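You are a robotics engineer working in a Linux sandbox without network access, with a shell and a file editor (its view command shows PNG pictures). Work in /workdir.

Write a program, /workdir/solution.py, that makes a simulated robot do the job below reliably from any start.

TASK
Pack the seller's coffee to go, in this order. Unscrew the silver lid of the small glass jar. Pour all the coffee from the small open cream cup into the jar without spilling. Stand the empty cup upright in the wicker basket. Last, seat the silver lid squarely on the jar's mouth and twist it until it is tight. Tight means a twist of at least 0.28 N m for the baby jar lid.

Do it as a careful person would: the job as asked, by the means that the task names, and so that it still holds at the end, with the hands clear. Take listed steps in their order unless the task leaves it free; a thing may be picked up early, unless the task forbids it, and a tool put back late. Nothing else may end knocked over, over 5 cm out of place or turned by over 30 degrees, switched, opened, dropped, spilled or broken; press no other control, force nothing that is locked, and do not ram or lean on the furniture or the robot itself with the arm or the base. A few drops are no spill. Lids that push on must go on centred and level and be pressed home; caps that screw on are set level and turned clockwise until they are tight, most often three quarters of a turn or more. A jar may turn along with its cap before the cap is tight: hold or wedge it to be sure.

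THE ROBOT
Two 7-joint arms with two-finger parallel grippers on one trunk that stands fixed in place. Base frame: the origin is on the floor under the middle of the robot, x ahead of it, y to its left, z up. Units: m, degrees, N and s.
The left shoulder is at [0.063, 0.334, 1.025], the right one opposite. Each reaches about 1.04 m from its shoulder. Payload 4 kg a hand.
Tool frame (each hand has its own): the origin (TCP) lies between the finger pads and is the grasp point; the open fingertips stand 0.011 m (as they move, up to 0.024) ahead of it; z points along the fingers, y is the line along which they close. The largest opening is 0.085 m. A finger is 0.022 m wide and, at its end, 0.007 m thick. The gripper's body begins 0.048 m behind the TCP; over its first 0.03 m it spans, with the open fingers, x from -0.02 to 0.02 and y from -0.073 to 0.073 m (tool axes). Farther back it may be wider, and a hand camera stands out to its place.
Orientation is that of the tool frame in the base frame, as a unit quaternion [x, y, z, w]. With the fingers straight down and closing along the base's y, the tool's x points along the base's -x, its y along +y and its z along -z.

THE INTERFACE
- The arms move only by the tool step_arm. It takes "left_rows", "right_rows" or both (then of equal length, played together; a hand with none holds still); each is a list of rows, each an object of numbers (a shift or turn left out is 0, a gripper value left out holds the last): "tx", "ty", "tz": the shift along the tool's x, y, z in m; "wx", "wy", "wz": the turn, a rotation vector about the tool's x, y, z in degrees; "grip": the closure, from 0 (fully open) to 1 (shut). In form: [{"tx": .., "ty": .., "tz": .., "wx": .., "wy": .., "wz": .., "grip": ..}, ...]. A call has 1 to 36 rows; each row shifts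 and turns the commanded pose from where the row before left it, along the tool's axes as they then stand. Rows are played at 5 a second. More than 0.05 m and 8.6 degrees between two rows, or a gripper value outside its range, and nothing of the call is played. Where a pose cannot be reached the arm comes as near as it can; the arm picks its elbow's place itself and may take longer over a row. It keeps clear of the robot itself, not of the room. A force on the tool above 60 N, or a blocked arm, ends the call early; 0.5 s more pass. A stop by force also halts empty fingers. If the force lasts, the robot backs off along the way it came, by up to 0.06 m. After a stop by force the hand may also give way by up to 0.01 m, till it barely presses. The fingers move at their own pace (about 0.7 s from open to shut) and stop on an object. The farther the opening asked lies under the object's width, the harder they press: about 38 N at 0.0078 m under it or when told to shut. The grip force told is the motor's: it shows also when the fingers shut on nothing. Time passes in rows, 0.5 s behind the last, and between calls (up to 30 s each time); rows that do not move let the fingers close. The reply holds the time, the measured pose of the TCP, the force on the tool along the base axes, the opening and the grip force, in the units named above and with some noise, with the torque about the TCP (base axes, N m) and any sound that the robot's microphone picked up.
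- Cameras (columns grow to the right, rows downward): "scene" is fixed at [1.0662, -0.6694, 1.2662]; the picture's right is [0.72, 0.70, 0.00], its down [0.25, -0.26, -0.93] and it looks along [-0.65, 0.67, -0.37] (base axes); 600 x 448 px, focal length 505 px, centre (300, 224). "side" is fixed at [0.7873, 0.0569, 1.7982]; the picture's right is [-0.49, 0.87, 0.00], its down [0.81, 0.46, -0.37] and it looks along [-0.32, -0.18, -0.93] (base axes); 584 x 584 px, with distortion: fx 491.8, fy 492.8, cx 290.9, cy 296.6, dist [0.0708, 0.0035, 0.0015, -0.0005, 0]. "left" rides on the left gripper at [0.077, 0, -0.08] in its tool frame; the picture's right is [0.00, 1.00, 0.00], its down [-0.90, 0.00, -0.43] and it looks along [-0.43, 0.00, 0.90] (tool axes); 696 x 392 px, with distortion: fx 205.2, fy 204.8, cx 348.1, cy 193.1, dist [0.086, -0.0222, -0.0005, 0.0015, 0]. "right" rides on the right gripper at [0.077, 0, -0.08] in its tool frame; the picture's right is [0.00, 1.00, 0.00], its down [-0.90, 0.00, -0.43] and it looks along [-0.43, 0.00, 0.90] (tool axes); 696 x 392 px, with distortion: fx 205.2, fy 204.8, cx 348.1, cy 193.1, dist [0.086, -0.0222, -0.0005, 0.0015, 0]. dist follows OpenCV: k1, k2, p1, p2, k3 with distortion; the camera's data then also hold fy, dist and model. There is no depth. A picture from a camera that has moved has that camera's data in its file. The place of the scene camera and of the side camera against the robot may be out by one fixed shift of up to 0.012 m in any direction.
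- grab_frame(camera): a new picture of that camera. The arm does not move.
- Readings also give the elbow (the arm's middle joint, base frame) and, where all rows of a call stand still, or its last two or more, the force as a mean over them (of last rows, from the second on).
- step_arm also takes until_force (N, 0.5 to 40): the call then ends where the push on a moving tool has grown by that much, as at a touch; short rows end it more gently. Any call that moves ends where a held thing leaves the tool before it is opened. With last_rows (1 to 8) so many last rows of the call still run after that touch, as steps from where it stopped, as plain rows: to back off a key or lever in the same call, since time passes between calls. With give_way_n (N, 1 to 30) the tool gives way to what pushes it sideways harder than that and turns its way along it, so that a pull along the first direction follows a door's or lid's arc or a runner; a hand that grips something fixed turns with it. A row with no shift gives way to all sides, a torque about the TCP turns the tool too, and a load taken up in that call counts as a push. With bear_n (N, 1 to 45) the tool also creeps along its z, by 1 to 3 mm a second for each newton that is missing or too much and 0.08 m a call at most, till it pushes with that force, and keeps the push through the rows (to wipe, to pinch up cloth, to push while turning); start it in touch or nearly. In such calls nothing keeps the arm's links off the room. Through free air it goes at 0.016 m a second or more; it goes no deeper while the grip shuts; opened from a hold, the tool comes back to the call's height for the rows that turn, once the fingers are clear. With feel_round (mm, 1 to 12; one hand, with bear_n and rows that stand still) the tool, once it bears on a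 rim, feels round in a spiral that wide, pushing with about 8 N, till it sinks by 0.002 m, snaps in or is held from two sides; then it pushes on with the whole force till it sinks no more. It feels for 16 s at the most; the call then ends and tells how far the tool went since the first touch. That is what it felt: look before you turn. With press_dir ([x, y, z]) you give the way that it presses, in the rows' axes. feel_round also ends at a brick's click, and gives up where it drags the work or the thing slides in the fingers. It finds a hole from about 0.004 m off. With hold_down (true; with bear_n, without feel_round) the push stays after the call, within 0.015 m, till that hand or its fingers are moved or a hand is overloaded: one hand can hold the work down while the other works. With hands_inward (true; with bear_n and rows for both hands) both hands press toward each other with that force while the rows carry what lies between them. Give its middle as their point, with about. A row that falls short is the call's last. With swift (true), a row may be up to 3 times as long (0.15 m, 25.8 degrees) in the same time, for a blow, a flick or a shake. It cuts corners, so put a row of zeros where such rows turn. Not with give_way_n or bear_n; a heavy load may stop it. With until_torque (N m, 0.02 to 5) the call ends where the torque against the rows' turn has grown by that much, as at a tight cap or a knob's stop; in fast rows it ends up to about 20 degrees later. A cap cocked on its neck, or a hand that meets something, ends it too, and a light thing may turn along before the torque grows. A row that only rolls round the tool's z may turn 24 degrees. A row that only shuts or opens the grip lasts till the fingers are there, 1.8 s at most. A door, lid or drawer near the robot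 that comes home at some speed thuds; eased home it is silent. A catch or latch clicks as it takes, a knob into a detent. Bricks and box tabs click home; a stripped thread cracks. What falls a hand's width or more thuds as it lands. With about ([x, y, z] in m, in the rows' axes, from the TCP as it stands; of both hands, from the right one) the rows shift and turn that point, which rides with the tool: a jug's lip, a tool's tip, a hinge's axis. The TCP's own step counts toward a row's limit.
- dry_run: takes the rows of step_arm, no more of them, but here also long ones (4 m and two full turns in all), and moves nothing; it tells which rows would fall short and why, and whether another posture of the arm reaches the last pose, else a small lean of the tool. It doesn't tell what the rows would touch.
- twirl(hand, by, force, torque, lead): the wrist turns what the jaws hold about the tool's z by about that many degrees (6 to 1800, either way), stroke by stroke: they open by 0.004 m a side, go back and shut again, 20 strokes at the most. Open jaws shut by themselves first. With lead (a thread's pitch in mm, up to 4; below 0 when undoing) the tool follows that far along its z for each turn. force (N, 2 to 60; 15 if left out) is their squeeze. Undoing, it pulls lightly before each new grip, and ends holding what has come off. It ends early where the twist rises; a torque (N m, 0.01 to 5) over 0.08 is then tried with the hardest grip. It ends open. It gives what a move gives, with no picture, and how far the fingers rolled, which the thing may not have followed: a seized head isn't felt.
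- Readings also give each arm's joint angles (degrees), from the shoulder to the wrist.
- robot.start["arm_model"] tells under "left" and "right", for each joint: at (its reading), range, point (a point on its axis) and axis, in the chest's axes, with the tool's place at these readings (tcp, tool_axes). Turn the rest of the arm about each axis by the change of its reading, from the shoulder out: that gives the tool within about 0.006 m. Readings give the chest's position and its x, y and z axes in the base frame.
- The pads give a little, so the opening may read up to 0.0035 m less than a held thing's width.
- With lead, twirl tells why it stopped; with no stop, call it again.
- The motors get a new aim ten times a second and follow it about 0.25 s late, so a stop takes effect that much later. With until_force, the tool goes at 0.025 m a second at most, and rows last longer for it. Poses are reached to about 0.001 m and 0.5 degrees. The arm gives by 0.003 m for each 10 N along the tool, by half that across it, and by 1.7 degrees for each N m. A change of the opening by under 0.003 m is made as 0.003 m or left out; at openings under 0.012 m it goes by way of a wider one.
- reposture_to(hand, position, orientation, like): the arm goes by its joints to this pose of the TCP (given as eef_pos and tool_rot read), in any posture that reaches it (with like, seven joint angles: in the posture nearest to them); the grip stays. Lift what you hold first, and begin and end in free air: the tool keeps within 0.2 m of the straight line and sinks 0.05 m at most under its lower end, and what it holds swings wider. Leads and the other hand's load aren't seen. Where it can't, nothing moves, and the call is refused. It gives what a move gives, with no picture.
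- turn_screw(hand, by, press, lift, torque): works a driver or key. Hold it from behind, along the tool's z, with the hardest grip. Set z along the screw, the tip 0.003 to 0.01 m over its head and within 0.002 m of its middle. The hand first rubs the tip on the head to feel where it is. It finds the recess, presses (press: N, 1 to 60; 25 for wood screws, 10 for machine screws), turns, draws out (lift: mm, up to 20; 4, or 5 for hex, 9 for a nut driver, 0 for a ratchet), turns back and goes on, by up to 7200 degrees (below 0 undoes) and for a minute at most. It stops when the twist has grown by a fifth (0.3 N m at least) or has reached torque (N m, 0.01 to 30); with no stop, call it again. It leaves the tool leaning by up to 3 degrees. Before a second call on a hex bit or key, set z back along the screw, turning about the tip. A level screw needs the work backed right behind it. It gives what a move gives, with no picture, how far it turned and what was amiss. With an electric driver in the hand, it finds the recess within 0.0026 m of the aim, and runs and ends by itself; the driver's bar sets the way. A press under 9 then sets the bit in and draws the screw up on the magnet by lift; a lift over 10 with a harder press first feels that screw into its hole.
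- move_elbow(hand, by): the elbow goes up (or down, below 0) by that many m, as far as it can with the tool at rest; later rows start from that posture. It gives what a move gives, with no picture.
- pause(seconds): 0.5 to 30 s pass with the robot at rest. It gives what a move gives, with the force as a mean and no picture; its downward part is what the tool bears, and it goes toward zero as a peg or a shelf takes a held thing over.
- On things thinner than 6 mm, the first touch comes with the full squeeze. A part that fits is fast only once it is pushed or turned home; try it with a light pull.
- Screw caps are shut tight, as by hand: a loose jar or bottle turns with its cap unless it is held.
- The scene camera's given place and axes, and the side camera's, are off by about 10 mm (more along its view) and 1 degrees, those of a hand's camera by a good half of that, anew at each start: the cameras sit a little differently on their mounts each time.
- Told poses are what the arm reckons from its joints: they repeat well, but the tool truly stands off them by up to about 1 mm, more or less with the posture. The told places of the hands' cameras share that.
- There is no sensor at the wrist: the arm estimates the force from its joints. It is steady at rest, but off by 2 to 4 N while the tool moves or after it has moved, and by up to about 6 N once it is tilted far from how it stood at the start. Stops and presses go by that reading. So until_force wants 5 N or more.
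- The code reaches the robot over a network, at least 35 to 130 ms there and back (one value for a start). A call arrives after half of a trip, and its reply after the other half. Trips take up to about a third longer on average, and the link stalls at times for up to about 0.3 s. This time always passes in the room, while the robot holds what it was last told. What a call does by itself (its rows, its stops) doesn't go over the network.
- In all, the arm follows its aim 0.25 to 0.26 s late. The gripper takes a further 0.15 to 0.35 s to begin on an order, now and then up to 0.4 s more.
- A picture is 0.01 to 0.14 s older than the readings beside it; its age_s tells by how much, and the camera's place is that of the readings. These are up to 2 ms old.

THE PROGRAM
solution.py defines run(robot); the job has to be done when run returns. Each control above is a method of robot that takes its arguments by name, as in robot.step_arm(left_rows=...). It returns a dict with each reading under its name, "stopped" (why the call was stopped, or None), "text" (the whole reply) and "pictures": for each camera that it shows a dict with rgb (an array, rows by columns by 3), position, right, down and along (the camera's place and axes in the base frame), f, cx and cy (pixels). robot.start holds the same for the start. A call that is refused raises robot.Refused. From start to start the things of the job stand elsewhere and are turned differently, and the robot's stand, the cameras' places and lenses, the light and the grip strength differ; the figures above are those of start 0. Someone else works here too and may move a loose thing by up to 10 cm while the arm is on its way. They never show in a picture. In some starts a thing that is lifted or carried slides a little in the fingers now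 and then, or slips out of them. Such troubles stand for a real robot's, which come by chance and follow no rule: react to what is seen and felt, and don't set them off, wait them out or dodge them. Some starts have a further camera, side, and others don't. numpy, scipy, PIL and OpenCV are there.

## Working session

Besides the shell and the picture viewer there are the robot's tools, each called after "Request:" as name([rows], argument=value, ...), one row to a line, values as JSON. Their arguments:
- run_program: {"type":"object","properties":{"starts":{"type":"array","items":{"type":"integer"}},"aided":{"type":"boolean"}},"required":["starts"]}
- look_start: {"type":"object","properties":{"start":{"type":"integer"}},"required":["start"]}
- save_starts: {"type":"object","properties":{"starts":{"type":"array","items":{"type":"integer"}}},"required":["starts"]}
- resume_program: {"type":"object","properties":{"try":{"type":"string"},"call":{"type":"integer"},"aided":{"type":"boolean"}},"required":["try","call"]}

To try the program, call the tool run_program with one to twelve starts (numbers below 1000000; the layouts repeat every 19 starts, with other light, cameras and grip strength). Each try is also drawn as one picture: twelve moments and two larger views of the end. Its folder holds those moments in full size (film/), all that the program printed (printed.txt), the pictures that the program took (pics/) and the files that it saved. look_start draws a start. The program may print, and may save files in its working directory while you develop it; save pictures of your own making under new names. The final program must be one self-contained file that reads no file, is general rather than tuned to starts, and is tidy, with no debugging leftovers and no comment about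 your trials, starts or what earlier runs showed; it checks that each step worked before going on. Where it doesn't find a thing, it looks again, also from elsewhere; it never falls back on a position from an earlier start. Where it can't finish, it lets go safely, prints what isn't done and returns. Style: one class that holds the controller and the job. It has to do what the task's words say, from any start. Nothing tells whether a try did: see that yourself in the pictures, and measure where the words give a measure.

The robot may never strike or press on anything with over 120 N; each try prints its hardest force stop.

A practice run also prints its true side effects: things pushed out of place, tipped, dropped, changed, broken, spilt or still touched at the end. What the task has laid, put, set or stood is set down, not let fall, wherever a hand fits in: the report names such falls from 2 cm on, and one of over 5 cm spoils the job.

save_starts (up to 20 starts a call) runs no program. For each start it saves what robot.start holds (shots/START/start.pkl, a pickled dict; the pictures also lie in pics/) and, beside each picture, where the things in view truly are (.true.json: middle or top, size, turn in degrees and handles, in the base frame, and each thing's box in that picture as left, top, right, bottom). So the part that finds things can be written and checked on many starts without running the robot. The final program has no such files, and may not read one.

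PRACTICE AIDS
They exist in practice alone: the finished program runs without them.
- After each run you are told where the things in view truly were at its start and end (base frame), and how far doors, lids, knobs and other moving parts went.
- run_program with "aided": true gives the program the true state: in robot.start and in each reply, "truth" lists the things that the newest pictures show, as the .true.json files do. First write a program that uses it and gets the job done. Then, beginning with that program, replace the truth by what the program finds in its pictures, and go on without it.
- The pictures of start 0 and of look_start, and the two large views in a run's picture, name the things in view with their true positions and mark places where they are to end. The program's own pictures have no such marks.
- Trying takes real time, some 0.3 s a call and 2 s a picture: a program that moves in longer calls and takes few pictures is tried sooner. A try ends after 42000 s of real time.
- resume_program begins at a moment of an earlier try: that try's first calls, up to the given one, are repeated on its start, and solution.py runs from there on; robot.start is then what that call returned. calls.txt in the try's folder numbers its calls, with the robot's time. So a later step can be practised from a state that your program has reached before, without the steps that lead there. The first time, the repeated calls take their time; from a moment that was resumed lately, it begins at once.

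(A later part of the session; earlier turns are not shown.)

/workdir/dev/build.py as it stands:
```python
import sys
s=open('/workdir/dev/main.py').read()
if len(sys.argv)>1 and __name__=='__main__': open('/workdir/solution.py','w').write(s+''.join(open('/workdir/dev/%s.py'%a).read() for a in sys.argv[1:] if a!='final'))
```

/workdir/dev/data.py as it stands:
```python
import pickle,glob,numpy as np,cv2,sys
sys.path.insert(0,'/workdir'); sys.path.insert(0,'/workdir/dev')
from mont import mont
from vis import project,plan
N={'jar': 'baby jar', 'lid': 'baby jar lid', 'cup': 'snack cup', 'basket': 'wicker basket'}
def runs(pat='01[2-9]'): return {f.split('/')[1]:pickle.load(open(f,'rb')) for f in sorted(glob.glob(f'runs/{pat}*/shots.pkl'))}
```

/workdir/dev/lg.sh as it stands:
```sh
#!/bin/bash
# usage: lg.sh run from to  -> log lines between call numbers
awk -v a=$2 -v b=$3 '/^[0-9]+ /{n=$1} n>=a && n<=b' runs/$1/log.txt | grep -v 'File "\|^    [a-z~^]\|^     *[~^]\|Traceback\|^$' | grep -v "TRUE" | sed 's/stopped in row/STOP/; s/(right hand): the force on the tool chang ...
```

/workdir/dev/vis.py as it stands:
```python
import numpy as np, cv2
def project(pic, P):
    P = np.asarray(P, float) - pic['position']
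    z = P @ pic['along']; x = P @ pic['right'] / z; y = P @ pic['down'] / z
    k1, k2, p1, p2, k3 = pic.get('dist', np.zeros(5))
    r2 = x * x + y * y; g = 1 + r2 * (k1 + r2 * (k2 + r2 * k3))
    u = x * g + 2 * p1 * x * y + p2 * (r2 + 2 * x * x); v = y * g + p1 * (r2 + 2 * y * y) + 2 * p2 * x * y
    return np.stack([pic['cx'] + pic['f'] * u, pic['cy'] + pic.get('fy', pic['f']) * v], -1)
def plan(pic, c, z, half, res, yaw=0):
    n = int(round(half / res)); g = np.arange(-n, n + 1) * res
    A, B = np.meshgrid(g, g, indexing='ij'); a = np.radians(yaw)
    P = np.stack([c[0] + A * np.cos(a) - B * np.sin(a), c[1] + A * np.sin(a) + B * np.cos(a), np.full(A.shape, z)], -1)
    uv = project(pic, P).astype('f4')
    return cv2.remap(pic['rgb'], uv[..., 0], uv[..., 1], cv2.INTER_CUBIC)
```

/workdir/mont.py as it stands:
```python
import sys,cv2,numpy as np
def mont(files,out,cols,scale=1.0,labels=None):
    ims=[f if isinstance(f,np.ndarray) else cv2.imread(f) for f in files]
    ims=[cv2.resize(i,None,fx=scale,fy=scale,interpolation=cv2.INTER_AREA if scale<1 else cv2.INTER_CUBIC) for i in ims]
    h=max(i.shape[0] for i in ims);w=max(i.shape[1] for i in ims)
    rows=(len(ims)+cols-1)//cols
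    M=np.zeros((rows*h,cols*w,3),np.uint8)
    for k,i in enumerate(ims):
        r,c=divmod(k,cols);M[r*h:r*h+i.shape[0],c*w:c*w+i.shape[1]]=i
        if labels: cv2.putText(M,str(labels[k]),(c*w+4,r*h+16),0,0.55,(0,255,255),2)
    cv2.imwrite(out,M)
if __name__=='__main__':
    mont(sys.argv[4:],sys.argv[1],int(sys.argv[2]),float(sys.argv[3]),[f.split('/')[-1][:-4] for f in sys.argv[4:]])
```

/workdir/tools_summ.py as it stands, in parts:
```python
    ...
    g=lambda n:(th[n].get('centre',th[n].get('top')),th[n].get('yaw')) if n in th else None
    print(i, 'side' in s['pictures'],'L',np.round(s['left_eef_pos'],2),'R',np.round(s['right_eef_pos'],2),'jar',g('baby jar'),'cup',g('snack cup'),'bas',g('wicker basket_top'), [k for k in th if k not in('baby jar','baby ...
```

View /tmp/a.png

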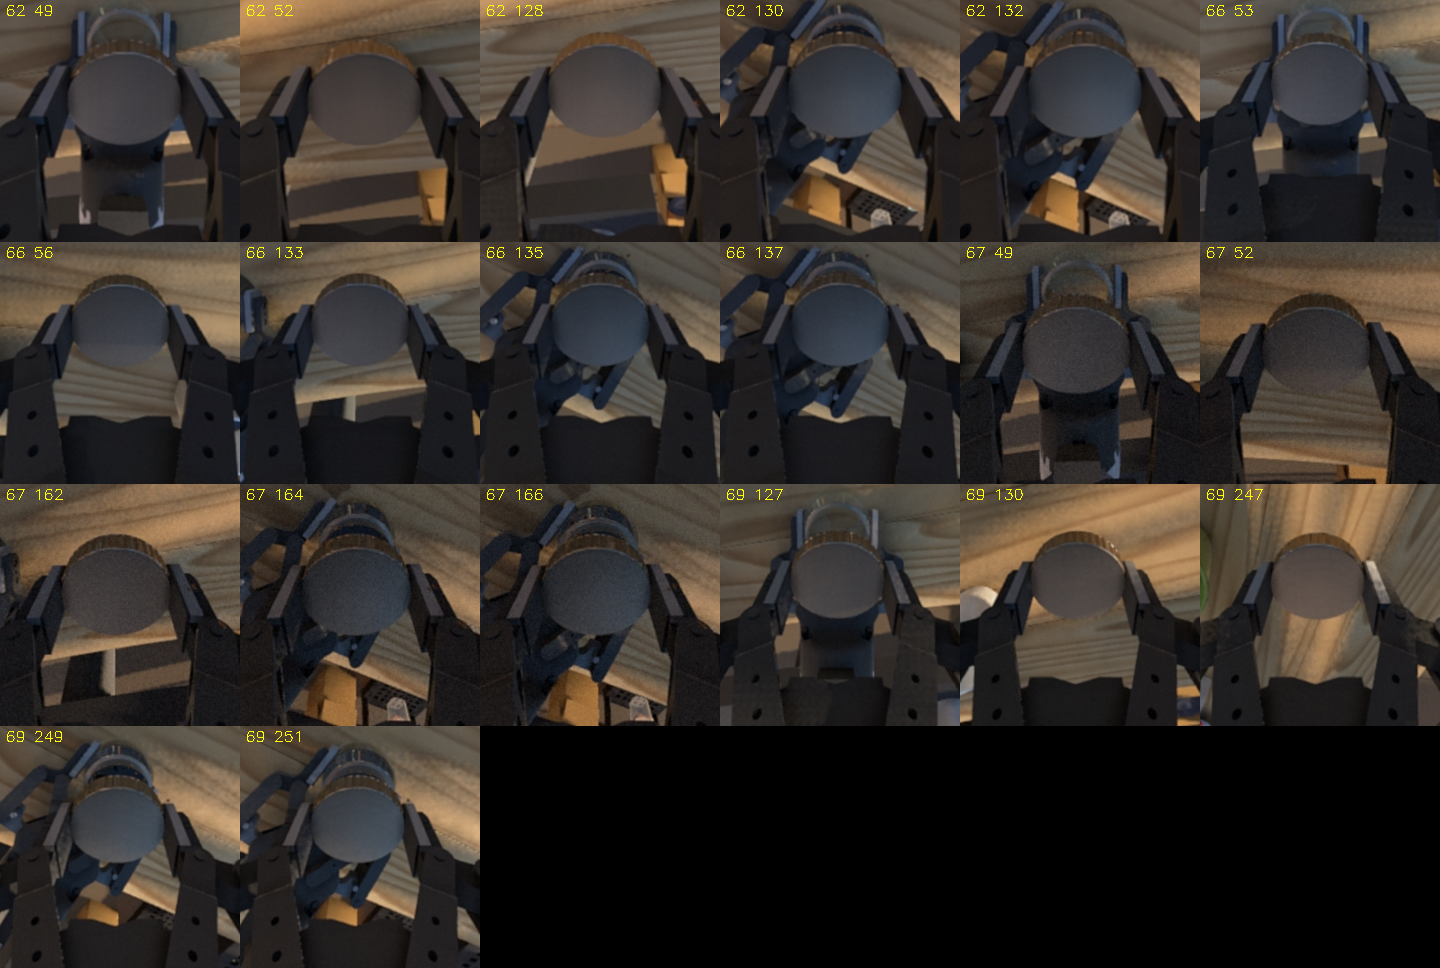

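```bash
cd /workdir && cat > dev/vt12.py <<'EOF'
from data import *
import main
from scipy.spatial.transform import Rotation
R=runs('01[67]')
ims=[]
for k,sh in R.items():
    for s in sh:
        if s['held']=='cup' and s['tag'].endswith('in_hand>snap'):
            st=s['state']; p=np.array(st['right_eef_pos']); Rm=Rotation.from_quat(st['right_tool_rot']).as_matrix()
            t=s['truth']['snack cup']
            ims.append(cv2.putText(np.ascontiguousarray(s['pic']['rgb'][110:330,248:448]),k[-2:]+' %d t%s'%(s['n'],t['tilt']),(5,15),0,0.5,(255,255,0),1))
            print(k,s['n'],np.round((Rm.T@(np.array(t['centre'])-p))*1e3,1),t['tilt'],'pitch %.1f'%np.degrees(np.arcsin(-Rm[2,2])))
print(len(ims))
while len(ims)%8: ims.append(ims[0]*0)
cv2.imwrite('/tmp/a.png',np.vstack([np.hstack(ims[i:i+8]) for i in range(0,len(ims),8)])[...,::-1])
EOF
python3 dev/vt12.py; grep -h "in hand cup" runs/016*/log.txt runs/017*/log.txt
```

```text
016_start60 73 [-1.8  0.1  2.3] 0 pitch 52.0
016_start60 78 [-1.9  0.4  3.1] 2 pitch 53.7
016_start60 84 [-4.2  0.   2. ] 8 pitch 53.7
016_start60 86 [-3.5 -0.4  2.6] 8 pitch 53.7
016_start60 91 [-4.7  0.4  2. ] 6 pitch 48.1
016_start61 73 [-1.6  0.1  3.7] 0 pitch 51.9
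016_start61 78 [-1.8  0.2  3.1] 3 pitch 55.3
016_start61 84 [-1.6  0.3  2.9] 3 pitch 54.7
016_start61 86 [-1.9  1.3  3.9] 3 pitch 54.7
016_start61 91 [-1.7  0.6  3.4] 1 pitch 52.7
017_start62 73 [-2.5  0.   1.8] 0 pitch 52.2
017_start62 78 [-7.6  0.8  5.3] 11 pitch 55.4
017_start62 84 [-7.9 -0.3  5.3] 5 pitch 50.0
017_start62 86 [-7.9 -0.3  5.3] 5 pitch 50.0
017_start62 91 [-8.8 -0.2  5. ] 9 pitch 49.1
017_start66 77 [-1.4 -0.6  2.7] 0 pitch 51.8
017_start66 82 [-1.4 -0.6  2.4] 7 pitch 59.1
017_start66 89 [-0.9 -0.4  2.9] 6 pitch 58.1
017_start66 91 [-0.9 -0.4  2.9] 6 pitch 58.1
017_start66 96 [-1.2 -0.5  3.2] 4 pitch 56.2
017_start67 73 [-4.4  0.1  4.8] 4 pitch 51.9
017_start67 78 [-5.8 -0.1  4.7] 7 pitch 52.2
017_start67 84 [-9.2  0.4  6.7] 7 pitch 49.8
017_start67 86 [-8.5  0.2  7.4] 7 pitch 49.8
017_start67 89 [-9.9  0.5  7.2] 7 pitch 49.9
017_start67 92 [-9.8  0.8  7.1] 4 pitch 47.5
017_start67 120 [-2.1  0.1  2.1] 0 pitch 51.6
017_start67 125 [-3.8  0.6  2.1] 5 pitch 54.4
017_start69 151 [-0.6  0.3  2.2] 0 pitch 51.9
017_start69 156 [-4.   0.   3.5] 7 pitch 55.9
017_start69 162 [-4.3 -0.2  4. ] 8 pitch 52.4
017_start69 164 [-4.3 -0.2  4. ] 8 pitch 52.4
017_start69 167 [-4.9  0.5  3.9] 8 pitch 52.4
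017_start69 170 [-5.2  0.3  3.3] 5 pitch 49.0
017_start69 198 [-2.6 -0.   2.5] 4 pitch 51.8
017_start69 203 [-3.5 -0.   2.5] 6 pitch 50.2
36
   in hand cup 73 [ 0.9  0.2 -0.4] tilt 1.8
   in hand cup 78 [ 0.6  0.  -0.6] tilt 1.9
   in hand cup 84 [1.3 0.1 1.1] tilt -5.1
   in hand cup 86 [ 1.4 -0.   1.1] tilt -3.9
   in hand cup 91 [0.5 0.1 1.8] tilt -4.0
   in hand cup 73 [-0.4 -0.   0.8] tilt 3.3
   in hand cup 78 [-0.4 -0.4  0.5] tilt 2.8
   in hand cup 84 [0.1 0.1 0.7] tilt 0.4
   in hand cup 86 [-0.1  0.5  1. ] tilt 1.0
   in hand cup 91 [-0.2 -0.1  0.5] tilt 2.2
   in hand cup 73 [-0.5 -0.1  0.2] tilt 3.3
   in hand cup 78 [-3.5  0.1  5. ] tilt -2.2
   in hand cup 84 [-3.5 -0.3  5.5] tilt -2.7
   in hand cup 86 [-3.4 -0.3  5.7] tilt -3.2
   in hand cup 91 [-4.6 -0.2  6.6] tilt -3.9
   in hand cup 77 [-0.5  0.2 -0.2] tilt 7.1
   in hand cup 82 [-0.7 -0.5 -0. ] tilt 6.2
   in hand cup 89 [-0.5 -0.2  0.4] tilt 4.5
   in hand cup 91 [-0.2 -0.3  0.4] tilt 4.3
   in hand cup 96 [-0.8 -0.1  0.6] tilt 5.0
   in hand cup 73 [-3.3 -0.1  3.6] tilt 0.1
   in hand cup 78 [-4.4  0.   4.9] tilt -2.0
   in hand cup 84 [-7.1 -0.3  7.4] tilt -2.9
   in hand cup 86 [-6.6 -0.3  7.5] tilt -3.5
   in hand cup 89 [-7.5 -0.1  7.8] tilt -4.1
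   in hand cup 92 [-7.  -0.   7.4] tilt -2.6
   in hand cup 120 [-1.4 -0.   0.2] tilt 2.8
   in hand cup 125 [-2.3 -0.   1. ] tilt 1.4
   in hand cup 151 [-1.4  0.8  0.8] tilt 4.0
   in hand cup 156 [-2.8  1.   3.4] tilt 0.7
   in hand cup 162 [-2.1  0.8  3.4] tilt -2.2
   in hand cup 164 [-2.1  0.8  3.8] tilt -2.4
   in hand cup 167 [-2.6  0.9  3.8] tilt -2.7
   in hand cup 170 [-3.2  0.9  3.9] tilt -1.9
   in hand cup 198 [-1.5  0.6  2.1] tilt -1.4
   in hand cup 203 [1.3 0.5 2. ] tilt -16.8
```

View /tmp/a.png

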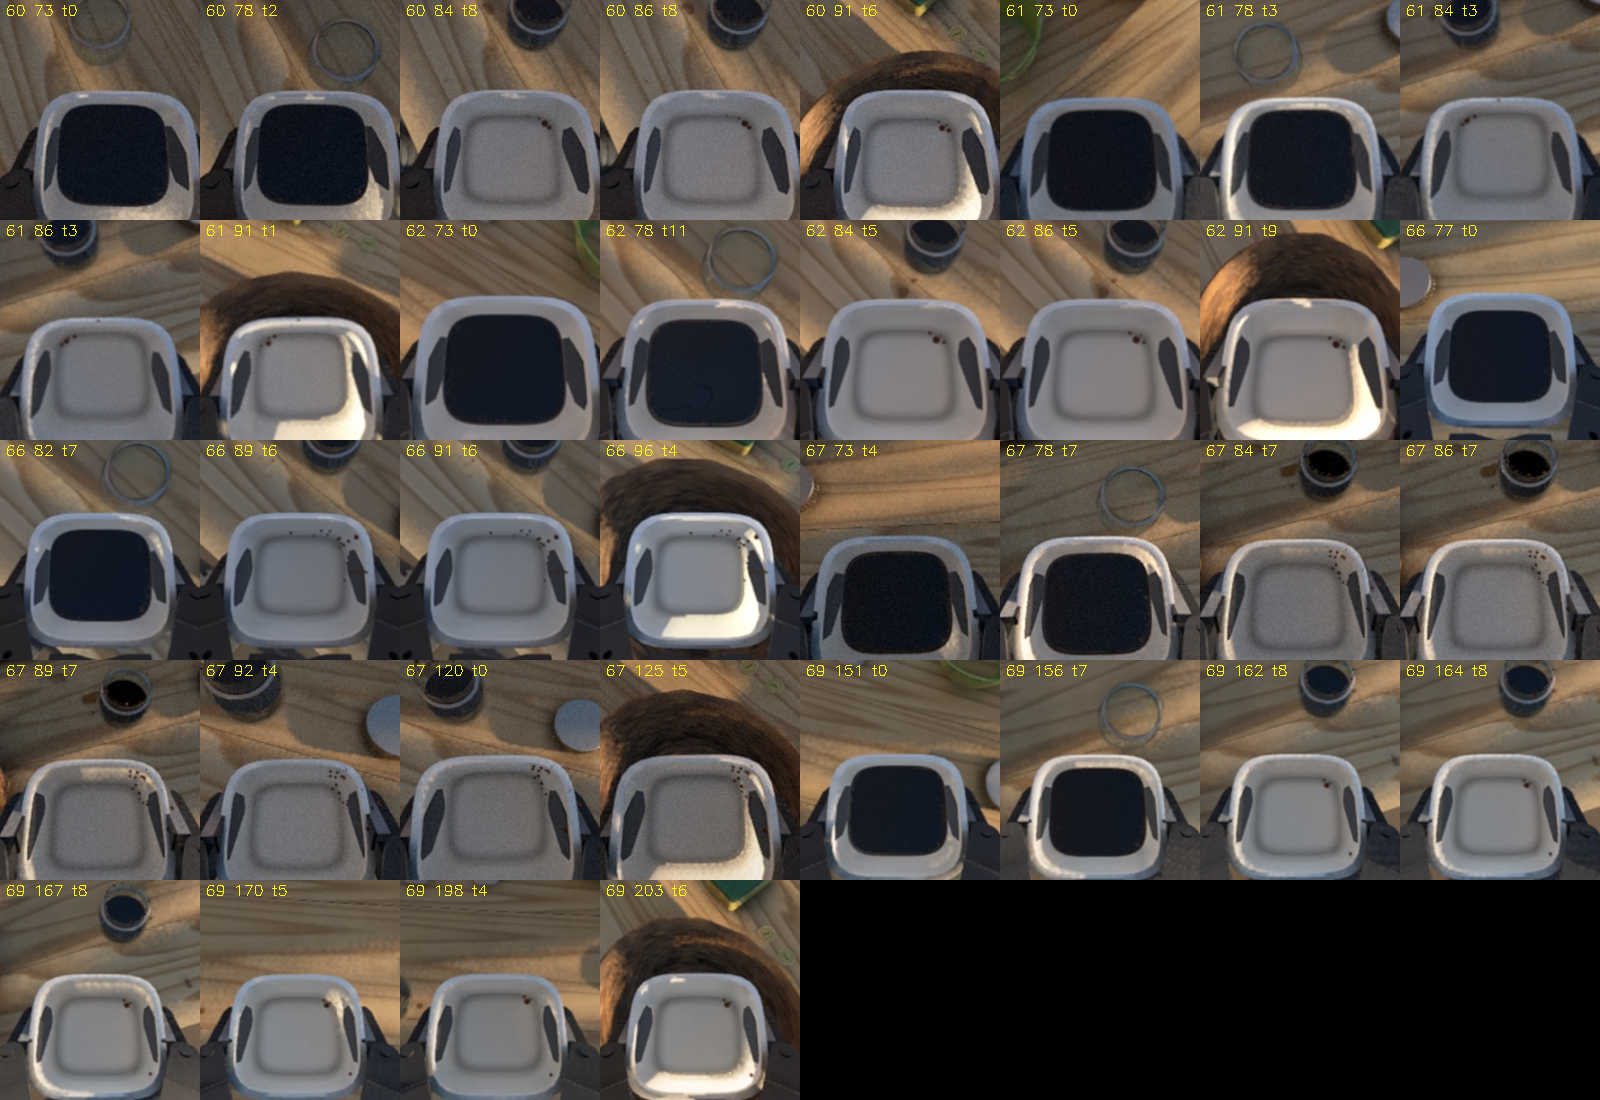

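```bash
cd /workdir && cat runs/017_start67/printed.txt | cut -c1-400; dev/lg.sh 017_start67 72 128 200 | grep -v "^     see" | head -70
```

```text
Trouble: reposture_to was refused: it found no way there; nothing moved.
  at call 88
169 shut_jar>seat_lid the right tool went since the first touch: [-0.0021, -0.0027, -0.0098] / stopped in row 4 (right hand): it sank and bears again, or is held from two sides; the 
turn 288
The coffee is packed.
t=398 225 l2/-3 l6/-5 c5/0 c7/-2 c10/-3 c10/-3 c11/-4 c10/-3 c1/3 c2/1 l3/-3 l2/-3 l3/-3
72 156.0 pour>take>glide r [0.5755, -0.3529, 0.9145] q [-6, 21, -4, 125, -4, -4, 5] F [0.5, 0.0, -2.2] w 0.062 34.3 
   in hand cup 73 [-3.3 -0.1  3.6] tilt 0.1
74 162.1 pour>glide r [0.5736, -0.039, 0.9255] q [84, 49, 67, 99, -30, 32, -30] F [0.6, 0.3, -2.1] w 0.062 34.4 
76 163.8 pour>glide r [0.6096, -0.0485, 0.9173] q [78, 50, 64, 95, -30, 31, -28] F [0.3, -0.1, -1.4] w 0.062 34.4 
   in hand cup 78 [-4.4  0.   4.9] tilt -2.0
79 165.8 pour>glide r [0.6603, -0.0612, 0.9097] q [71, 53, 61, 90, -31, 29, -27] F [0.7, -1.1, -1.4] w 0.062 33.8 
80 173.7 pour r [0.6873, -0.099, 0.9218] q [87, 97, 89, 107, -131, 11, -104] F [-1.7, -0.4, -1.9] w 0.062 33.1 
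81 176.7 pour r [0.6875, -0.0992, 0.9216] q [87, 97, 89, 107, -130, 11, -104] F [-1.7, -0.4, -2.0] w 0.062 33.6 
82 183.8 pour r [0.6612, -0.0604, 0.9099] q [24, 43, -23, 88, -108, -50, 77] F [0.6, -0.1, -1.1] w 0.062 33.1 
83 186.4 pour>glide r [0.5637, -0.0353, 0.9291] q [31, 36, -25, 98, -109, -54, 67] F [0.5, 1.1, -1.0] w 0.062 33.4 
   in hand cup 84 [-7.1 -0.3  7.4] tilt -2.9
   in hand cup 86 [-6.6 -0.3  7.5] tilt -3.5
87 187.6 stow_cup>find>travel>rise r [0.564, -0.0353, 0.9499] q [31, 34, -26, 97, -112, -56, 71] F [0.1, 0.3, -1.7] w 0.062 32.8 
Refused: it found no way there; nothing moved
The above exception was the direct cause of the following exception:
              orientation=Rotation.from_matrix(pose[1]).as_quat().tolist())
RuntimeError: reposture_to was refused: it found no way there; nothing moved
   in hand cup 89 [-7.5 -0.1  7.8] tilt -4.1
90 190.4 let_go>let_go>put_aside>glide r [0.5863, -0.1752, 0.9506] q [-2, 21, -23, 120, -71, -8, 75] F [0.4, 1.6, -0.9] w 0.062 33.3 
91 192.5 let_go>let_go>put_aside>glide r [0.5861, -0.1746, 0.8739] q [-14, 37, -40, 125, -44, -27, 55] F [0.5, 0.7, 0.3] w 0.062 33.0 
   in hand cup 92 [-7.  -0.   7.4] tilt -2.6
93 193.9 let_go>let_go>put_aside>put r [0.5853, -0.1751, 0.8598] q [-12, 39, -39, 124, -47, -28, 57] F [0.4, 0.6, -1.0] w 0.062 33.3 
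94 197.1 let_go>let_go>put_aside>put r [0.5857, -0.175, 0.8401] q [-12, 42, -40, 124, -43, -31, 54] F [-0.3, 0.5, -0.2] w 0.062 33.1 STOP 13 
95 198.2 let_go>let_go>put_aside>put>open r [0.5858, -0.1749, 0.8401] q [-12, 43, -40, 124, -43, -31, 54] F [-0.4, 0.4, -0.1] w 0.0775 0.2 
96 199.8 let_go>let_go>put_aside>put r [0.586, -0.1757, 0.8898] q [-10, 32, -35, 123, -52, -20, 59] F [0.2, -0.6, -0.3] w 0.0775 0.0 
97 201.6 let_go>let_go>put_aside>put>rise r [0.5857, -0.1752, 0.9501] q [18, 19, 3, 120, -74, 2, 74] F [0.6, 0.1, 0.1] w 0.0775 0.1 
98 202.6 let_go>let_go>open r [0.5862, -0.1754, 0.9501] q [18, 19, 3, 120, -74, 2, 74] F [0.6, -0.4, 0.5] w 0.0851 0.1 
99 203.3 let_go>let_go>open r [0.5862, -0.1754, 0.9501] q [18, 19, 3, 120, -74, 2, 74] F [0.5, -0.4, 0.5] w 0.0851 0.0 
100 207.8 look_round>travel r [0.6458, -0.1108, 0.9641] q [20, 30, -1, 87, 0, 37, 1] F [0.9, -0.5, -0.4] w 0.0851 0.0 
102 208.9 look_round>find>travel r [0.6456, -0.1108, 0.9642] q [20, 30, -1, 87, 0, 37, 1] F [0.9, -0.5, -0.5] w 0.0851 0.1 
104 210.7 look_round>find>travel r [0.5492, -0.1856, 0.9637] q [16, 17, 0, 109, 0, 28, 2] F [-0.2, 0.7, -1.3] w 0.0851 0.1 
106 213.8 look_round>find>travel r [0.5961, 0.151, 1.0749] q [39, 41, -7, 47, 5, 67, -2] F [0.7, 0.0, 1.2] w 0.0851 0.1 
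108 216.8 look_round>find>travel r [0.6485, -0.2437, 0.9633] q [8, 27, 0, 93, -2, 34, 2] F [0.0, -0.1, 0.1] w 0.0851 0.1 
110 218.2 stow_cup>take>travel r [0.5791, -0.1754, 0.9503] q [16, 19, 0, 118, 1, 5, 0] F [0.3, 0.1, -0.8] w 0.0851 0.0 
111 219.4 stow_cup>take>open r [0.5798, -0.1764, 0.9504] q [16, 19, 0, 118, 1, 6, 0] F [0.2, -1.0, -1.5] w 0.0812 0.0 
113 222.3 stow_cup>take r [0.5798, -0.176, 0.8938] q [16, 26, 0, 122, 1, -6, 0] F [0.0, -0.2, -1.2] w 0.0812 0.0 
115 223.9 stow_cup>take r [0.5794, -0.177, 0.8742] q [16, 29, 0, 123, 1, -9, 0] F [-0.1, 0.6, -0.7] w 0.0812 0.0 
117 226.4 stow_cup>take r [0.5802, -0.176, 0.8292] q [16, 35, 0, 124, 1, -18, 0] F [0.1, -0.5, -0.3] w 0.0812 0.0 
118 228.0 stow_cup>take>shut_on r [0.5797, -0.1765, 0.8292] q [16, 35, 0, 125, 1, -18, 0] F [-0.7, 0.4, -1.5] w 0.062 34.5 
119 231.2 stow_cup>take>glide r [0.5803, -0.1758, 0.9139] q [15, 23, -1, 121, 1, -2, 0] F [0.0, -0.6, -0.7] w 0.062 34.7 
   in hand cup 120 [-1.4 -0.   0.2] tilt 2.8
121 232.5 stow_cup>find>travel>rise r [0.5808, -0.1759, 0.9505] q [15, 19, -2, 118, 1, 5, 0] F [-0.3, 0.1, -1.2] w 0.062 34.5 
122 234.8 stow_cup>find>travel r [0.4796, 0.0444, 1.0159] q [35, 16, -8, 105, 4, 24, -2] F [0.2, 0.3, 0.1] w 0.062 34.8 
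124 238.2 stow_cup>glide r [0.628, 0.1807, 0.9669] q [39, 44, -5, 67, 6, 34, -3] F [-0.1, -0.5, -0.1] w 0.062 34.3 
   in hand cup 125 [-2.3 -0.   1. ] tilt 1.4
126 240.0 stow_cup>glide r [0.6271, 0.1807, 0.9388] q [39, 45, -5, 72, 6, 26, -4] F [-0.2, -1.0, 0.4] w 0.062 34.8 
127 243.9 stow_cup>put r [0.6275, 0.1808, 0.8576] q [40, 51, -4, 76, 7, 16, -4] F [0.5, -0.5, -1.5] w 0.062 33.9 
128 247.2 stow_cup>put r [0.6272, 0.1809, 0.838] q [40, 52, -3, 76, 7, 15, -4] F [-0.5, 0.1, 1.8] w 0.062 34.4 STOP 13 
```

```bash
cd /workdir && dev/lg.sh 017_start62 72 100 200 | grep -v "^     see" | head -40;  cat dev/vt10.py
```

```text
72 163.3 pour>take>glide r [0.6447, -0.3275, 0.915] q [-17, 32, -5, 104, -57, 28, 95] F [2.9, -0.9, -1.1] w 0.0619 43.3 
   in hand cup 73 [-0.5 -0.1  0.2] tilt 3.3
74 167.8 pour>glide r [0.5209, -0.157, 0.921] q [0, 20, -12, 122, -61, 16, 88] F [2.4, -0.6, -1.3] w 0.0619 43.0 
76 169.4 pour>glide r [0.5478, -0.1292, 0.9137] q [6, 24, -8, 117, -56, 15, 82] F [3.2, -0.5, -0.3] w 0.0619 43.2 
   in hand cup 78 [-3.5  0.1  5. ] tilt -2.2
79 171.4 pour>glide r [0.5859, -0.0945, 0.909] q [-3, 31, -25, 113, -67, 5, 94] F [2.8, -0.2, -0.8] w 0.0619 42.9 
80 179.2 pour r [0.6346, -0.093, 0.9216] q [16, 53, 15, 125, -143, 87, 30] F [5.7, 0.7, 0.1] w 0.0619 41.8 
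81 182.2 pour r [0.6346, -0.0927, 0.9217] q [16, 53, 15, 125, -143, 86, 30] F [5.8, 0.4, 0.2] w 0.0619 42.0 
82 189.0 pour r [0.5863, -0.0945, 0.9091] q [-6, 32, -30, 113, -48, 3, 74] F [3.3, 0.8, -1.4] w 0.0619 42.3 
83 191.5 pour>glide r [0.5111, -0.1614, 0.9281] q [-32, 26, -50, 127, -44, 0, 77] F [4.2, -0.1, 0.3] w 0.0619 41.8 
   in hand cup 84 [-3.5 -0.3  5.5] tilt -2.7
   in hand cup 86 [-3.4 -0.3  5.7] tilt -3.2
87 192.7 stow_cup>find>travel>rise r [0.5116, -0.161, 0.9501] q [-30, 21, -46, 125, -44, 7, 75] F [1.9, 0.3, 0.5] w 0.0619 42.0 
88 197.3 stow_cup>find>travel r [0.428, 0.0705, 0.998] q [46, 14, -2, 116, -1, 9, 1] F [2.8, -1.1, -0.5] w 0.0616 41.7 
90 200.7 stow_cup>glide r [0.5627, 0.2159, 0.9715] q [31, 42, -20, 77, 0, 24, 21] F [1.8, -1.7, 0.3] w 0.0616 41.3 
   in hand cup 91 [-4.6 -0.2  6.6] tilt -3.9
92 202.6 stow_cup>glide r [0.562, 0.217, 0.9441] q [30, 44, -22, 80, 0, 19, 22] F [2.2, 0.5, 1.1] w 0.0616 42.0 
93 206.5 stow_cup>put r [0.5612, 0.2169, 0.8639] q [30, 50, -21, 84, 1, 9, 23] F [1.1, -0.5, 1.1] w 0.0616 42.0 
94 209.9 stow_cup>put r [0.562, 0.2176, 0.8453] q [30, 52, -21, 84, 2, 7, 24] F [1.9, -1.3, 1.4] w 0.0616 41.8 STOP 14 
95 211.0 stow_cup>put>open r [0.562, 0.2176, 0.8451] q [30, 52, -21, 84, 2, 7, 24] F [2.0, -0.9, 0.6] w 0.0777 0.0 
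96 212.6 stow_cup>put r [0.562, 0.2178, 0.8953] q [30, 48, -22, 82, 1, 13, 23] F [1.9, -0.7, -0.1] w 0.0777 0.1 
97 213.7 stow_cup>put>rise r [0.5616, 0.2177, 0.9491] q [30, 43, -22, 79, 1, 20, 22] F [2.4, -0.1, 0.1] w 0.0777 0.1 
98 215.1 stow_cup>find>travel r [0.5382, 0.1909, 1.0762] q [45, 38, -6, 52, 4, 65, -1] F [2.3, -0.4, -0.8] w 0.0777 0.1 
100 216.5 stow_cup>find>travel r [0.5391, 0.1909, 0.9653] q [44, 41, -5, 67, 5, 46, -2] F [1.3, -0.9, 0.3] w 0.0777 0.0 
exec(open('dev/data.py').read())
from build import s as SRC
exec(SRC)
import json,time
class Rb: start={}
M=json.load(open('dev/mounts.json'))
ims=[];labs=[]
for k,S in list(runs('01[0234]').items())[int(sys.argv[1])::2]:
    a=CoffeePacker(Rb)
    P=[a.prepare(s['pic']) for s in S[:6]]
    a.wood=np.median(np.vstack([p['log'][:180].reshape(-1,3) for p in P[:3]]),axis=0)
    T={}
    for s in S[:6]: T.update(s['truth'])
    out=[]
    for n in('jar','cup','basket'):
        t0=time.time(); a.places[n]=a.best_sighting(P[:3],n); a.mount=np.array(M[k])
        out.append('%s %.0fmm %.0fdeg %.1fs'%(n,np.linalg.norm(a.places[n][:2]-T[N[n]]['centre'][:2])*1e3,(a.places[n][2]-T[N[n]]['yaw']+90)%180-90 if n!='jar' else 0,time.time()-t0))
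    a.map_table(P)
    print(k,*out,'hold %.3f %d'%a.best_hold(a.places),'cup %.3f'%a.best_grasp('cup',a.places)[0],np.round(a.free_spot('lid',a.places['jar'],a.holder_way(a.places['jar'],a.best_hold(a.places)[1]))[:2]-a.places['jar'][:2],2),flush=True)
    im=np.zeros((60,140,3),'u1')
    ix=lambda p:(np.clip(((1.0-p[:,0])*100).astype(int),0,59),np.clip(((0.62-p[:,1])*100).astype(int),0,139))
    im[ix(a.bare_table.data+.001)]=(150,190,220)
    for z in np.unique(a.clutter[:,2]): im[ix(a.clutter[a.clutter[:,2]==z]+.001)]=(255-int((z-.8)*2500),0,int((z-.8)*2500))
    for n,pl in a.places.items(): im[ix(a.surface(n,pl))]=(0,200,0)
    ims.append(cv2.resize(im,None,fx=4,fy=4,interpolation=0)); labs.append(k)
mont(ims,'m%s.png'%sys.argv[1],3,1,labs)
```

```bash
cd /workdir && awk -v a=44 -v b=128 '/^[0-9]+ /{n=$1} n>=a && n<=b' runs/017_start69/log.txt | grep -v 'File "\|^    [a-z~^]\|^     *[~^]\|Traceback\|^$\|^     see' | sed 's/q \[[^]]*\]//' | cut -c1-190 | head -120
```

```text
44 102.9 unscrew>regrip_lid r [0.6282, -0.1519, 0.8746]  F [0.5, 0.5, 2.6] Tz -0.13 0.04 w 0.0725 0.0 
45 104.8 unscrew>regrip_lid>shut_on r [0.6279, -0.1518, 0.8747]  F [0.5, 0.1, 2.4] Tz -0.15 0.13 w 0.058 37.7 
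46 108.1 unscrew r [0.6291, -0.1509, 0.8752]  F [-2.1, 2.6, 3.8] Tz -0.01 0.16 w 0.058 37.8 
47 110.3 unscrew>lid_lifts r [0.6301, -0.152, 0.8876]  F [0.6, 1.2, 1.6] Tz -0.1 -0.04 w 0.058 37.6 
      TRUE baby jar lid [0.63, -0.152, 0.873] 141.0 0
48 113.9 unscrew>glide r [0.6284, -0.1522, 0.9206]  F [-0.2, -0.1, 0.2] Tz -0.23 0.0 w 0.058 36.9 
      TRUE baby jar lid [0.628, -0.152, 0.907] 101.0 0
RuntimeError: there is no free place for the lid
49 114.9 let_go>let_go>rise r [0.6281, -0.1526, 0.9497]  F [0.2, -0.3, 1.0] Tz -0.08 0.0 w 0.058 37.8 
      TRUE baby jar lid [0.627, -0.152, 0.936] 101.0 0
50 119.9 let_go>let_go r [0.6286, -0.1518, 0.8751]  F [0.9, 2.1, 2.4] Tz -0.06 0.2 w 0.058 37.2 stopped in row 22 (right hand): the force on the tool changed by as much as was asked; the com
      TRUE baby jar lid [0.628, -0.151, 0.861] 101.0 0
51 121.2 let_go>let_go>open r [0.6285, -0.1518, 0.8751]  F [0.8, 1.8, 1.9] Tz -0.07 0.22 w 0.0736 0.0 
52 123.2 let_go>let_go>rise r [0.629, -0.1519, 0.949]  F [-0.8, 0.1, 1.0] Tz 0.06 0.21 w 0.0736 0.1 
53 124.3 let_go>let_go>open r [0.6289, -0.152, 0.9487]  F [-0.9, 0.0, 1.3] Tz 0.06 0.24 w 0.0851 0.1 
54 125.5 let_go>let_go>release_jar>open l [0.6256, -0.1509, 0.827]  F [-1.9, -1.1, 2.8] Tz 0.06 0.2 w 0.0848 0.0 
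55 128.3 let_go>let_go>release_jar l [0.4918, -0.1267, 0.9689]  F [-0.6, -0.2, 3.0] Tz 0.05 0.06 w 0.0848 0.0 
56 135.3 let_go>let_go>release_jar>park_left>travel l [0.3597, 0.5802, 1.1499]  F [-0.8, -0.8, 0.9] Tz -0.01 -0.09 w 0.0848 0.1 
57 136.8 look_round>travel r [0.5943, -0.1631, 0.9647]  F [0.6, -0.8, 0.2] Tz -0.04 -0.11 w 0.0851 0.0 
59 138.7 look_round>find>travel r [0.5967, -0.163, 0.965]  F [0.4, -0.8, 0.7] Tz -0.07 -0.14 w 0.0851 0.1 
61 141.4 look_round>find>travel r [0.5832, -0.3699, 0.9641]  F [0.1, -0.4, 0.2] Tz -0.09 -0.14 w 0.0851 0.0 
63 145.7 look_round>find>travel r [0.5703, 0.1174, 1.0746]  F [1.2, 0.6, 1.4] Tz -0.11 -0.15 w 0.0851 0.0 
      TRUE coin [0.76, 0.195, 0.801] -110.0 0
      TRUE coin [0.76, 0.15, 0.801] -180.0 0
      TRUE coin [0.76, 0.195, 0.801] -110.0 0
65 148.3 unscrew>hold_jar>travel r [0.6255, -0.1526, 0.9496]  F [-0.1, 0.2, 1.5] Tz -0.03 -0.09 w 0.0851 0.0 
      TRUE coin [0.76, 0.15, 0.801] -180.0 0
67 155.4 unscrew>hold_jar>travel l [0.4886, -0.1285, 0.97]  F [0.2, 0.2, 2.4] Tz -0.01 -0.1 w 0.0848 0.0 
68 156.2 unscrew>hold_jar>open l [0.4889, -0.1283, 0.9701]  F [0.0, 0.3, 2.5] Tz -0.03 -0.11 w 0.0848 0.1 
70 158.1 unscrew>hold_jar l [0.5536, -0.1389, 0.8512]  F [-1.2, 0.0, 3.8] Tz -0.02 -0.02 w 0.0848 0.2 
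72 161.7 unscrew>hold_jar l [0.6224, -0.1511, 0.8265]  F [-0.9, 0.1, 2.3] Tz 0.0 -0.08 w 0.0848 0.0 
74 163.8 unscrew>hold_jar>shut_on l [0.6226, -0.1515, 0.8271]  F [-0.4, -0.5, 2.3] Tz -0.01 0.06 w 0.0636 37.7 
      TRUE baby jar lid [0.628, -0.153, 0.861] 101.0 0
76 166.1 unscrew>regrip_lid>open r [0.6258, -0.1514, 0.9499]  F [-0.2, -0.4, 1.2] Tz -0.03 0.09 w 0.0725 0.0 
77 167.9 unscrew>regrip_lid r [0.6249, -0.1529, 0.8707]  F [-0.1, 1.2, 0.6] Tz -0.02 0.07 w 0.0725 0.1 
78 169.9 unscrew>regrip_lid>shut_on r [0.6255, -0.1528, 0.8716]  F [1.7, 2.8, 2.9] Tz -0.04 0.04 w 0.0571 37.8 
79 173.3 unscrew r [0.6234, -0.1497, 0.872]  F [0.0, 8.7, 0.6] Tz -0.92 0.81 w 0.0577 38.0 
      TRUE baby jar [0.616, -0.153, 0.831] -143.0 1
      TRUE baby jar lid [0.616, -0.154, 0.861] 137.0 1
80 175.8 unscrew>regrip_lid>open r [0.6233, -0.1476, 0.872]  F [-0.3, 0.5, 1.3] Tz -0.09 0.07 w 0.0725 0.0 
      TRUE baby jar [0.618, -0.15, 0.831] -144.0 0
      TRUE baby jar lid [0.617, -0.15, 0.861] 135.0 0
81 178.3 unscrew>regrip_lid r [0.6276, -0.1607, 0.8725]  F [0.9, 1.7, 2.4] Tz -0.05 0.07 w 0.0725 0.0 
82 180.4 unscrew>regrip_lid>shut_on r [0.6274, -0.1612, 0.8727]  F [0.4, 1.7, 2.7] Tz -0.08 0.1 w 0.0568 38.0 
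83 183.9 unscrew r [0.6365, -0.1487, 0.8808]  F [0.6, -0.9, 1.3] Tz -0.01 -0.12 w 0.0 30.2 stopped in row 13 (right hand): the held thing left the tool; the commanded pose is now the measure
      TRUE baby jar [0.603, -0.161, 0.834] -146.0 7
      TRUE baby jar lid [0.599, -0.161, 0.863] 119.0 7
RuntimeError: the right hand was stopped: stopped in row 13 (right hand): the held thing left the tool; the commanded pose is now the measured one
84 185.1 let_go>let_go>open r [0.6365, -0.1487, 0.8807]  F [0.4, -1.0, 1.1] Tz -0.01 -0.14 w 0.0148 0.0 
85 186.2 let_go>let_go>rise r [0.6363, -0.1489, 0.9501]  F [0.4, 1.1, 2.0] Tz -0.19 -0.17 w 0.0148 0.1 
86 188.0 let_go>let_go>open r [0.6365, -0.1489, 0.9501]  F [0.3, 1.1, 2.2] Tz -0.18 -0.16 w 0.0848 0.1 
87 189.4 let_go>let_go>release_jar>open l [0.6091, -0.1626, 0.8299]  F [-1.0, 0.6, 3.6] Tz -0.18 -0.15 w 0.0851 0.1 
      TRUE baby jar [0.607, -0.161, 0.831] -146.0 0
      TRUE baby jar lid [0.607, -0.161, 0.861] 119.0 0
88 192.2 let_go>let_go>release_jar l [0.4879, -0.1268, 0.9694]  F [-0.2, -0.6, 1.9] Tz -0.19 -0.05 w 0.0851 0.2 
89 200.6 let_go>let_go>release_jar>park_left>travel l [0.3602, 0.5806, 1.1504]  F [-0.7, -1.4, 1.6] Tz -0.17 -0.07 w 0.0851 0.1 
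90 202.0 look_round>travel r [0.5915, -0.1648, 0.9639]  F [-0.1, -0.3, 0.5] Tz -0.14 -0.12 w 0.0848 0.1 
92 203.1 look_round>find>travel r [0.5926, -0.1637, 0.9638]  F [-0.1, -0.4, 0.0] Tz -0.08 -0.1 w 0.0848 0.2 
94 205.0 look_round>find>travel r [0.5813, -0.3705, 0.9646]  F [0.8, -0.7, 1.6] Tz -0.14 -0.06 w 0.0848 0.1 
96 208.6 look_round>find>travel r [0.5746, 0.1193, 1.0735]  F [-1.3, -0.9, -0.4] Tz -0.12 -0.12 w 0.0848 0.0 
      TRUE coin [0.76, 0.195, 0.801] -110.0 0
      TRUE coin [0.76, 0.15, 0.801] -180.0 0
      TRUE coin [0.76, 0.195, 0.801] -110.0 0
98 211.1 unscrew>hold_jar>travel r [0.6056, -0.1614, 0.9471]  F [0.9, 1.0, 2.1] Tz -0.1 -0.25 w 0.0848 0.1 
      TRUE coin [0.76, 0.15, 0.801] -180.0 0
100 218.3 unscrew>hold_jar>travel l [0.4679, -0.1385, 0.9701]  F [-0.3, -0.4, 1.4] Tz -0.11 0.0 w 0.0851 0.2 
101 219.1 unscrew>hold_jar>open l [0.468, -0.1383, 0.97]  F [-0.3, -0.3, 1.4] Tz -0.12 -0.02 w 0.0851 0.2 
103 221.0 unscrew>hold_jar l [0.5344, -0.1497, 0.8522]  F [-0.2, 0.7, 2.4] Tz -0.11 -0.14 w 0.0851 0.1 
105 224.6 unscrew>hold_jar l [0.6022, -0.1616, 0.8263]  F [-1.0, 1.9, 2.9] Tz -0.13 -0.33 w 0.0851 0.0 
107 226.7 unscrew>hold_jar>shut_on l [0.6018, -0.1617, 0.8258]  F [-1.7, 2.0, 2.9] Tz -0.11 -0.31 w 0.0636 38.1 
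109 228.0 unscrew>regrip_lid>open r [0.6064, -0.1616, 0.9478]  F [0.2, -0.1, 2.0] Tz -0.11 -0.29 w 0.072 0.0 
110 229.8 unscrew>regrip_lid r [0.6047, -0.1635, 0.8711]  F [-1.4, 1.1, 1.9] Tz -0.09 -0.3 w 0.072 0.1 
111 231.4 unscrew>regrip_lid>shut_on r [0.6051, -0.1625, 0.8722]  F [0.0, 3.0, 3.7] Tz -0.1 -0.14 w 0.058 37.8 
112 234.8 unscrew r [0.6048, -0.1639, 0.8726]  F [1.7, 2.5, 4.7] Tz -0.07 -0.1 w 0.058 38.1 
      TRUE baby jar lid [0.606, -0.163, 0.861] -160.0 1
113 236.0 unscrew>regrip_lid>open r [0.6042, -0.1651, 0.8715]  F [0.7, 1.1, 1.7] Tz -0.07 -0.11 w 0.072 0.2 
      TRUE baby jar lid [0.607, -0.163, 0.861] -157.0 0
114 238.8 unscrew>regrip_lid r [0.6042, -0.1638, 0.8722]  F [0.7, 2.0, 1.6] Tz -0.12 -0.14 w 0.072 0.1 
115 240.7 unscrew>regrip_lid>shut_on r [0.6046, -0.1633, 0.8729]  F [2.0, 3.6, 3.6] Tz -0.2 -0.13 w 0.0577 37.4 
116 244.0 unscrew r [0.6052, -0.1633, 0.8731]  F [1.1, 1.0, 5.5] Tz -0.05 -0.09 w 0.0577 38.0 
117 245.4 unscrew>regrip_lid>open r [0.6047, -0.1639, 0.8721]  F [0.0, 0.4, 2.4] Tz -0.03 -0.11 w 0.0725 0.0 
118 248.2 unscrew>regrip_lid r [0.6046, -0.1636, 0.8736]  F [1.3, 0.1, 2.0] Tz -0.24 -0.13 w 0.0725 0.1 
119 250.3 unscrew>regrip_lid>shut_on r [0.6049, -0.1632, 0.8745]  F [2.6, 1.8, 4.4] Tz -0.22 -0.24 w 0.0568 37.5 
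120 253.6 unscrew r [0.6052, -0.1632, 0.8747]  F [1.4, 1.1, 4.2] Tz -0.18 -0.19 w 0.0568 37.7 
      TRUE baby jar lid [0.606, -0.163, 0.861] 4.0 1
121 254.8 unscrew>regrip_lid>open r [0.6045, -0.1645, 0.8733]  F [0.1, 0.2, 2.0] Tz -0.16 -0.07 w 0.072 0.1 
      TRUE baby jar lid [0.607, -0.162, 0.861] 4.0 0
122 257.6 unscrew>regrip_lid r [0.6044, -0.1626, 0.8744]  F [0.6, 0.4, 1.2] Tz -0.11 -0.05 w 0.072 0.0 
123 259.3 unscrew>regrip_lid>shut_on r [0.6049, -0.1622, 0.875]  F [1.0, 0.6, 3.5] Tz -0.17 0.03 w 0.0571 37.6 
124 262.6 unscrew r [0.6045, -0.1635, 0.8751]  F [-0.1, 1.1, 4.4] Tz -0.06 -0.02 w 0.0571 37.7 
125 264.8 unscrew>lid_lifts r [0.6044, -0.1643, 0.8884]  F [-1.1, -0.8, 2.1] Tz -0.2 0.12 w 0.0571 37.0 
      TRUE baby jar lid [0.606, -0.164, 0.875] 84.0 1
126 268.2 unscrew>glide r [0.6046, -0.1632, 0.9199]  F [-0.2, 1.4, 1.2] Tz -0.1 0.1 w 0.0571 37.3 
      TRUE baby jar lid [0.606, -0.163, 0.906] 45.0 0
   in hand lid 127 [-0.7  0.7  1.2] tilt -0.4
128 272.8 unscrew>put_aside>glide r [0.6645, -0.4828, 0.9204]  F [0.0, 0.9, 2.4] Tz -0.21 0.11 w 0.0571 35.9 
      TRUE baby jar lid [0.666, -0.483, 0.907] 38.0 0
```

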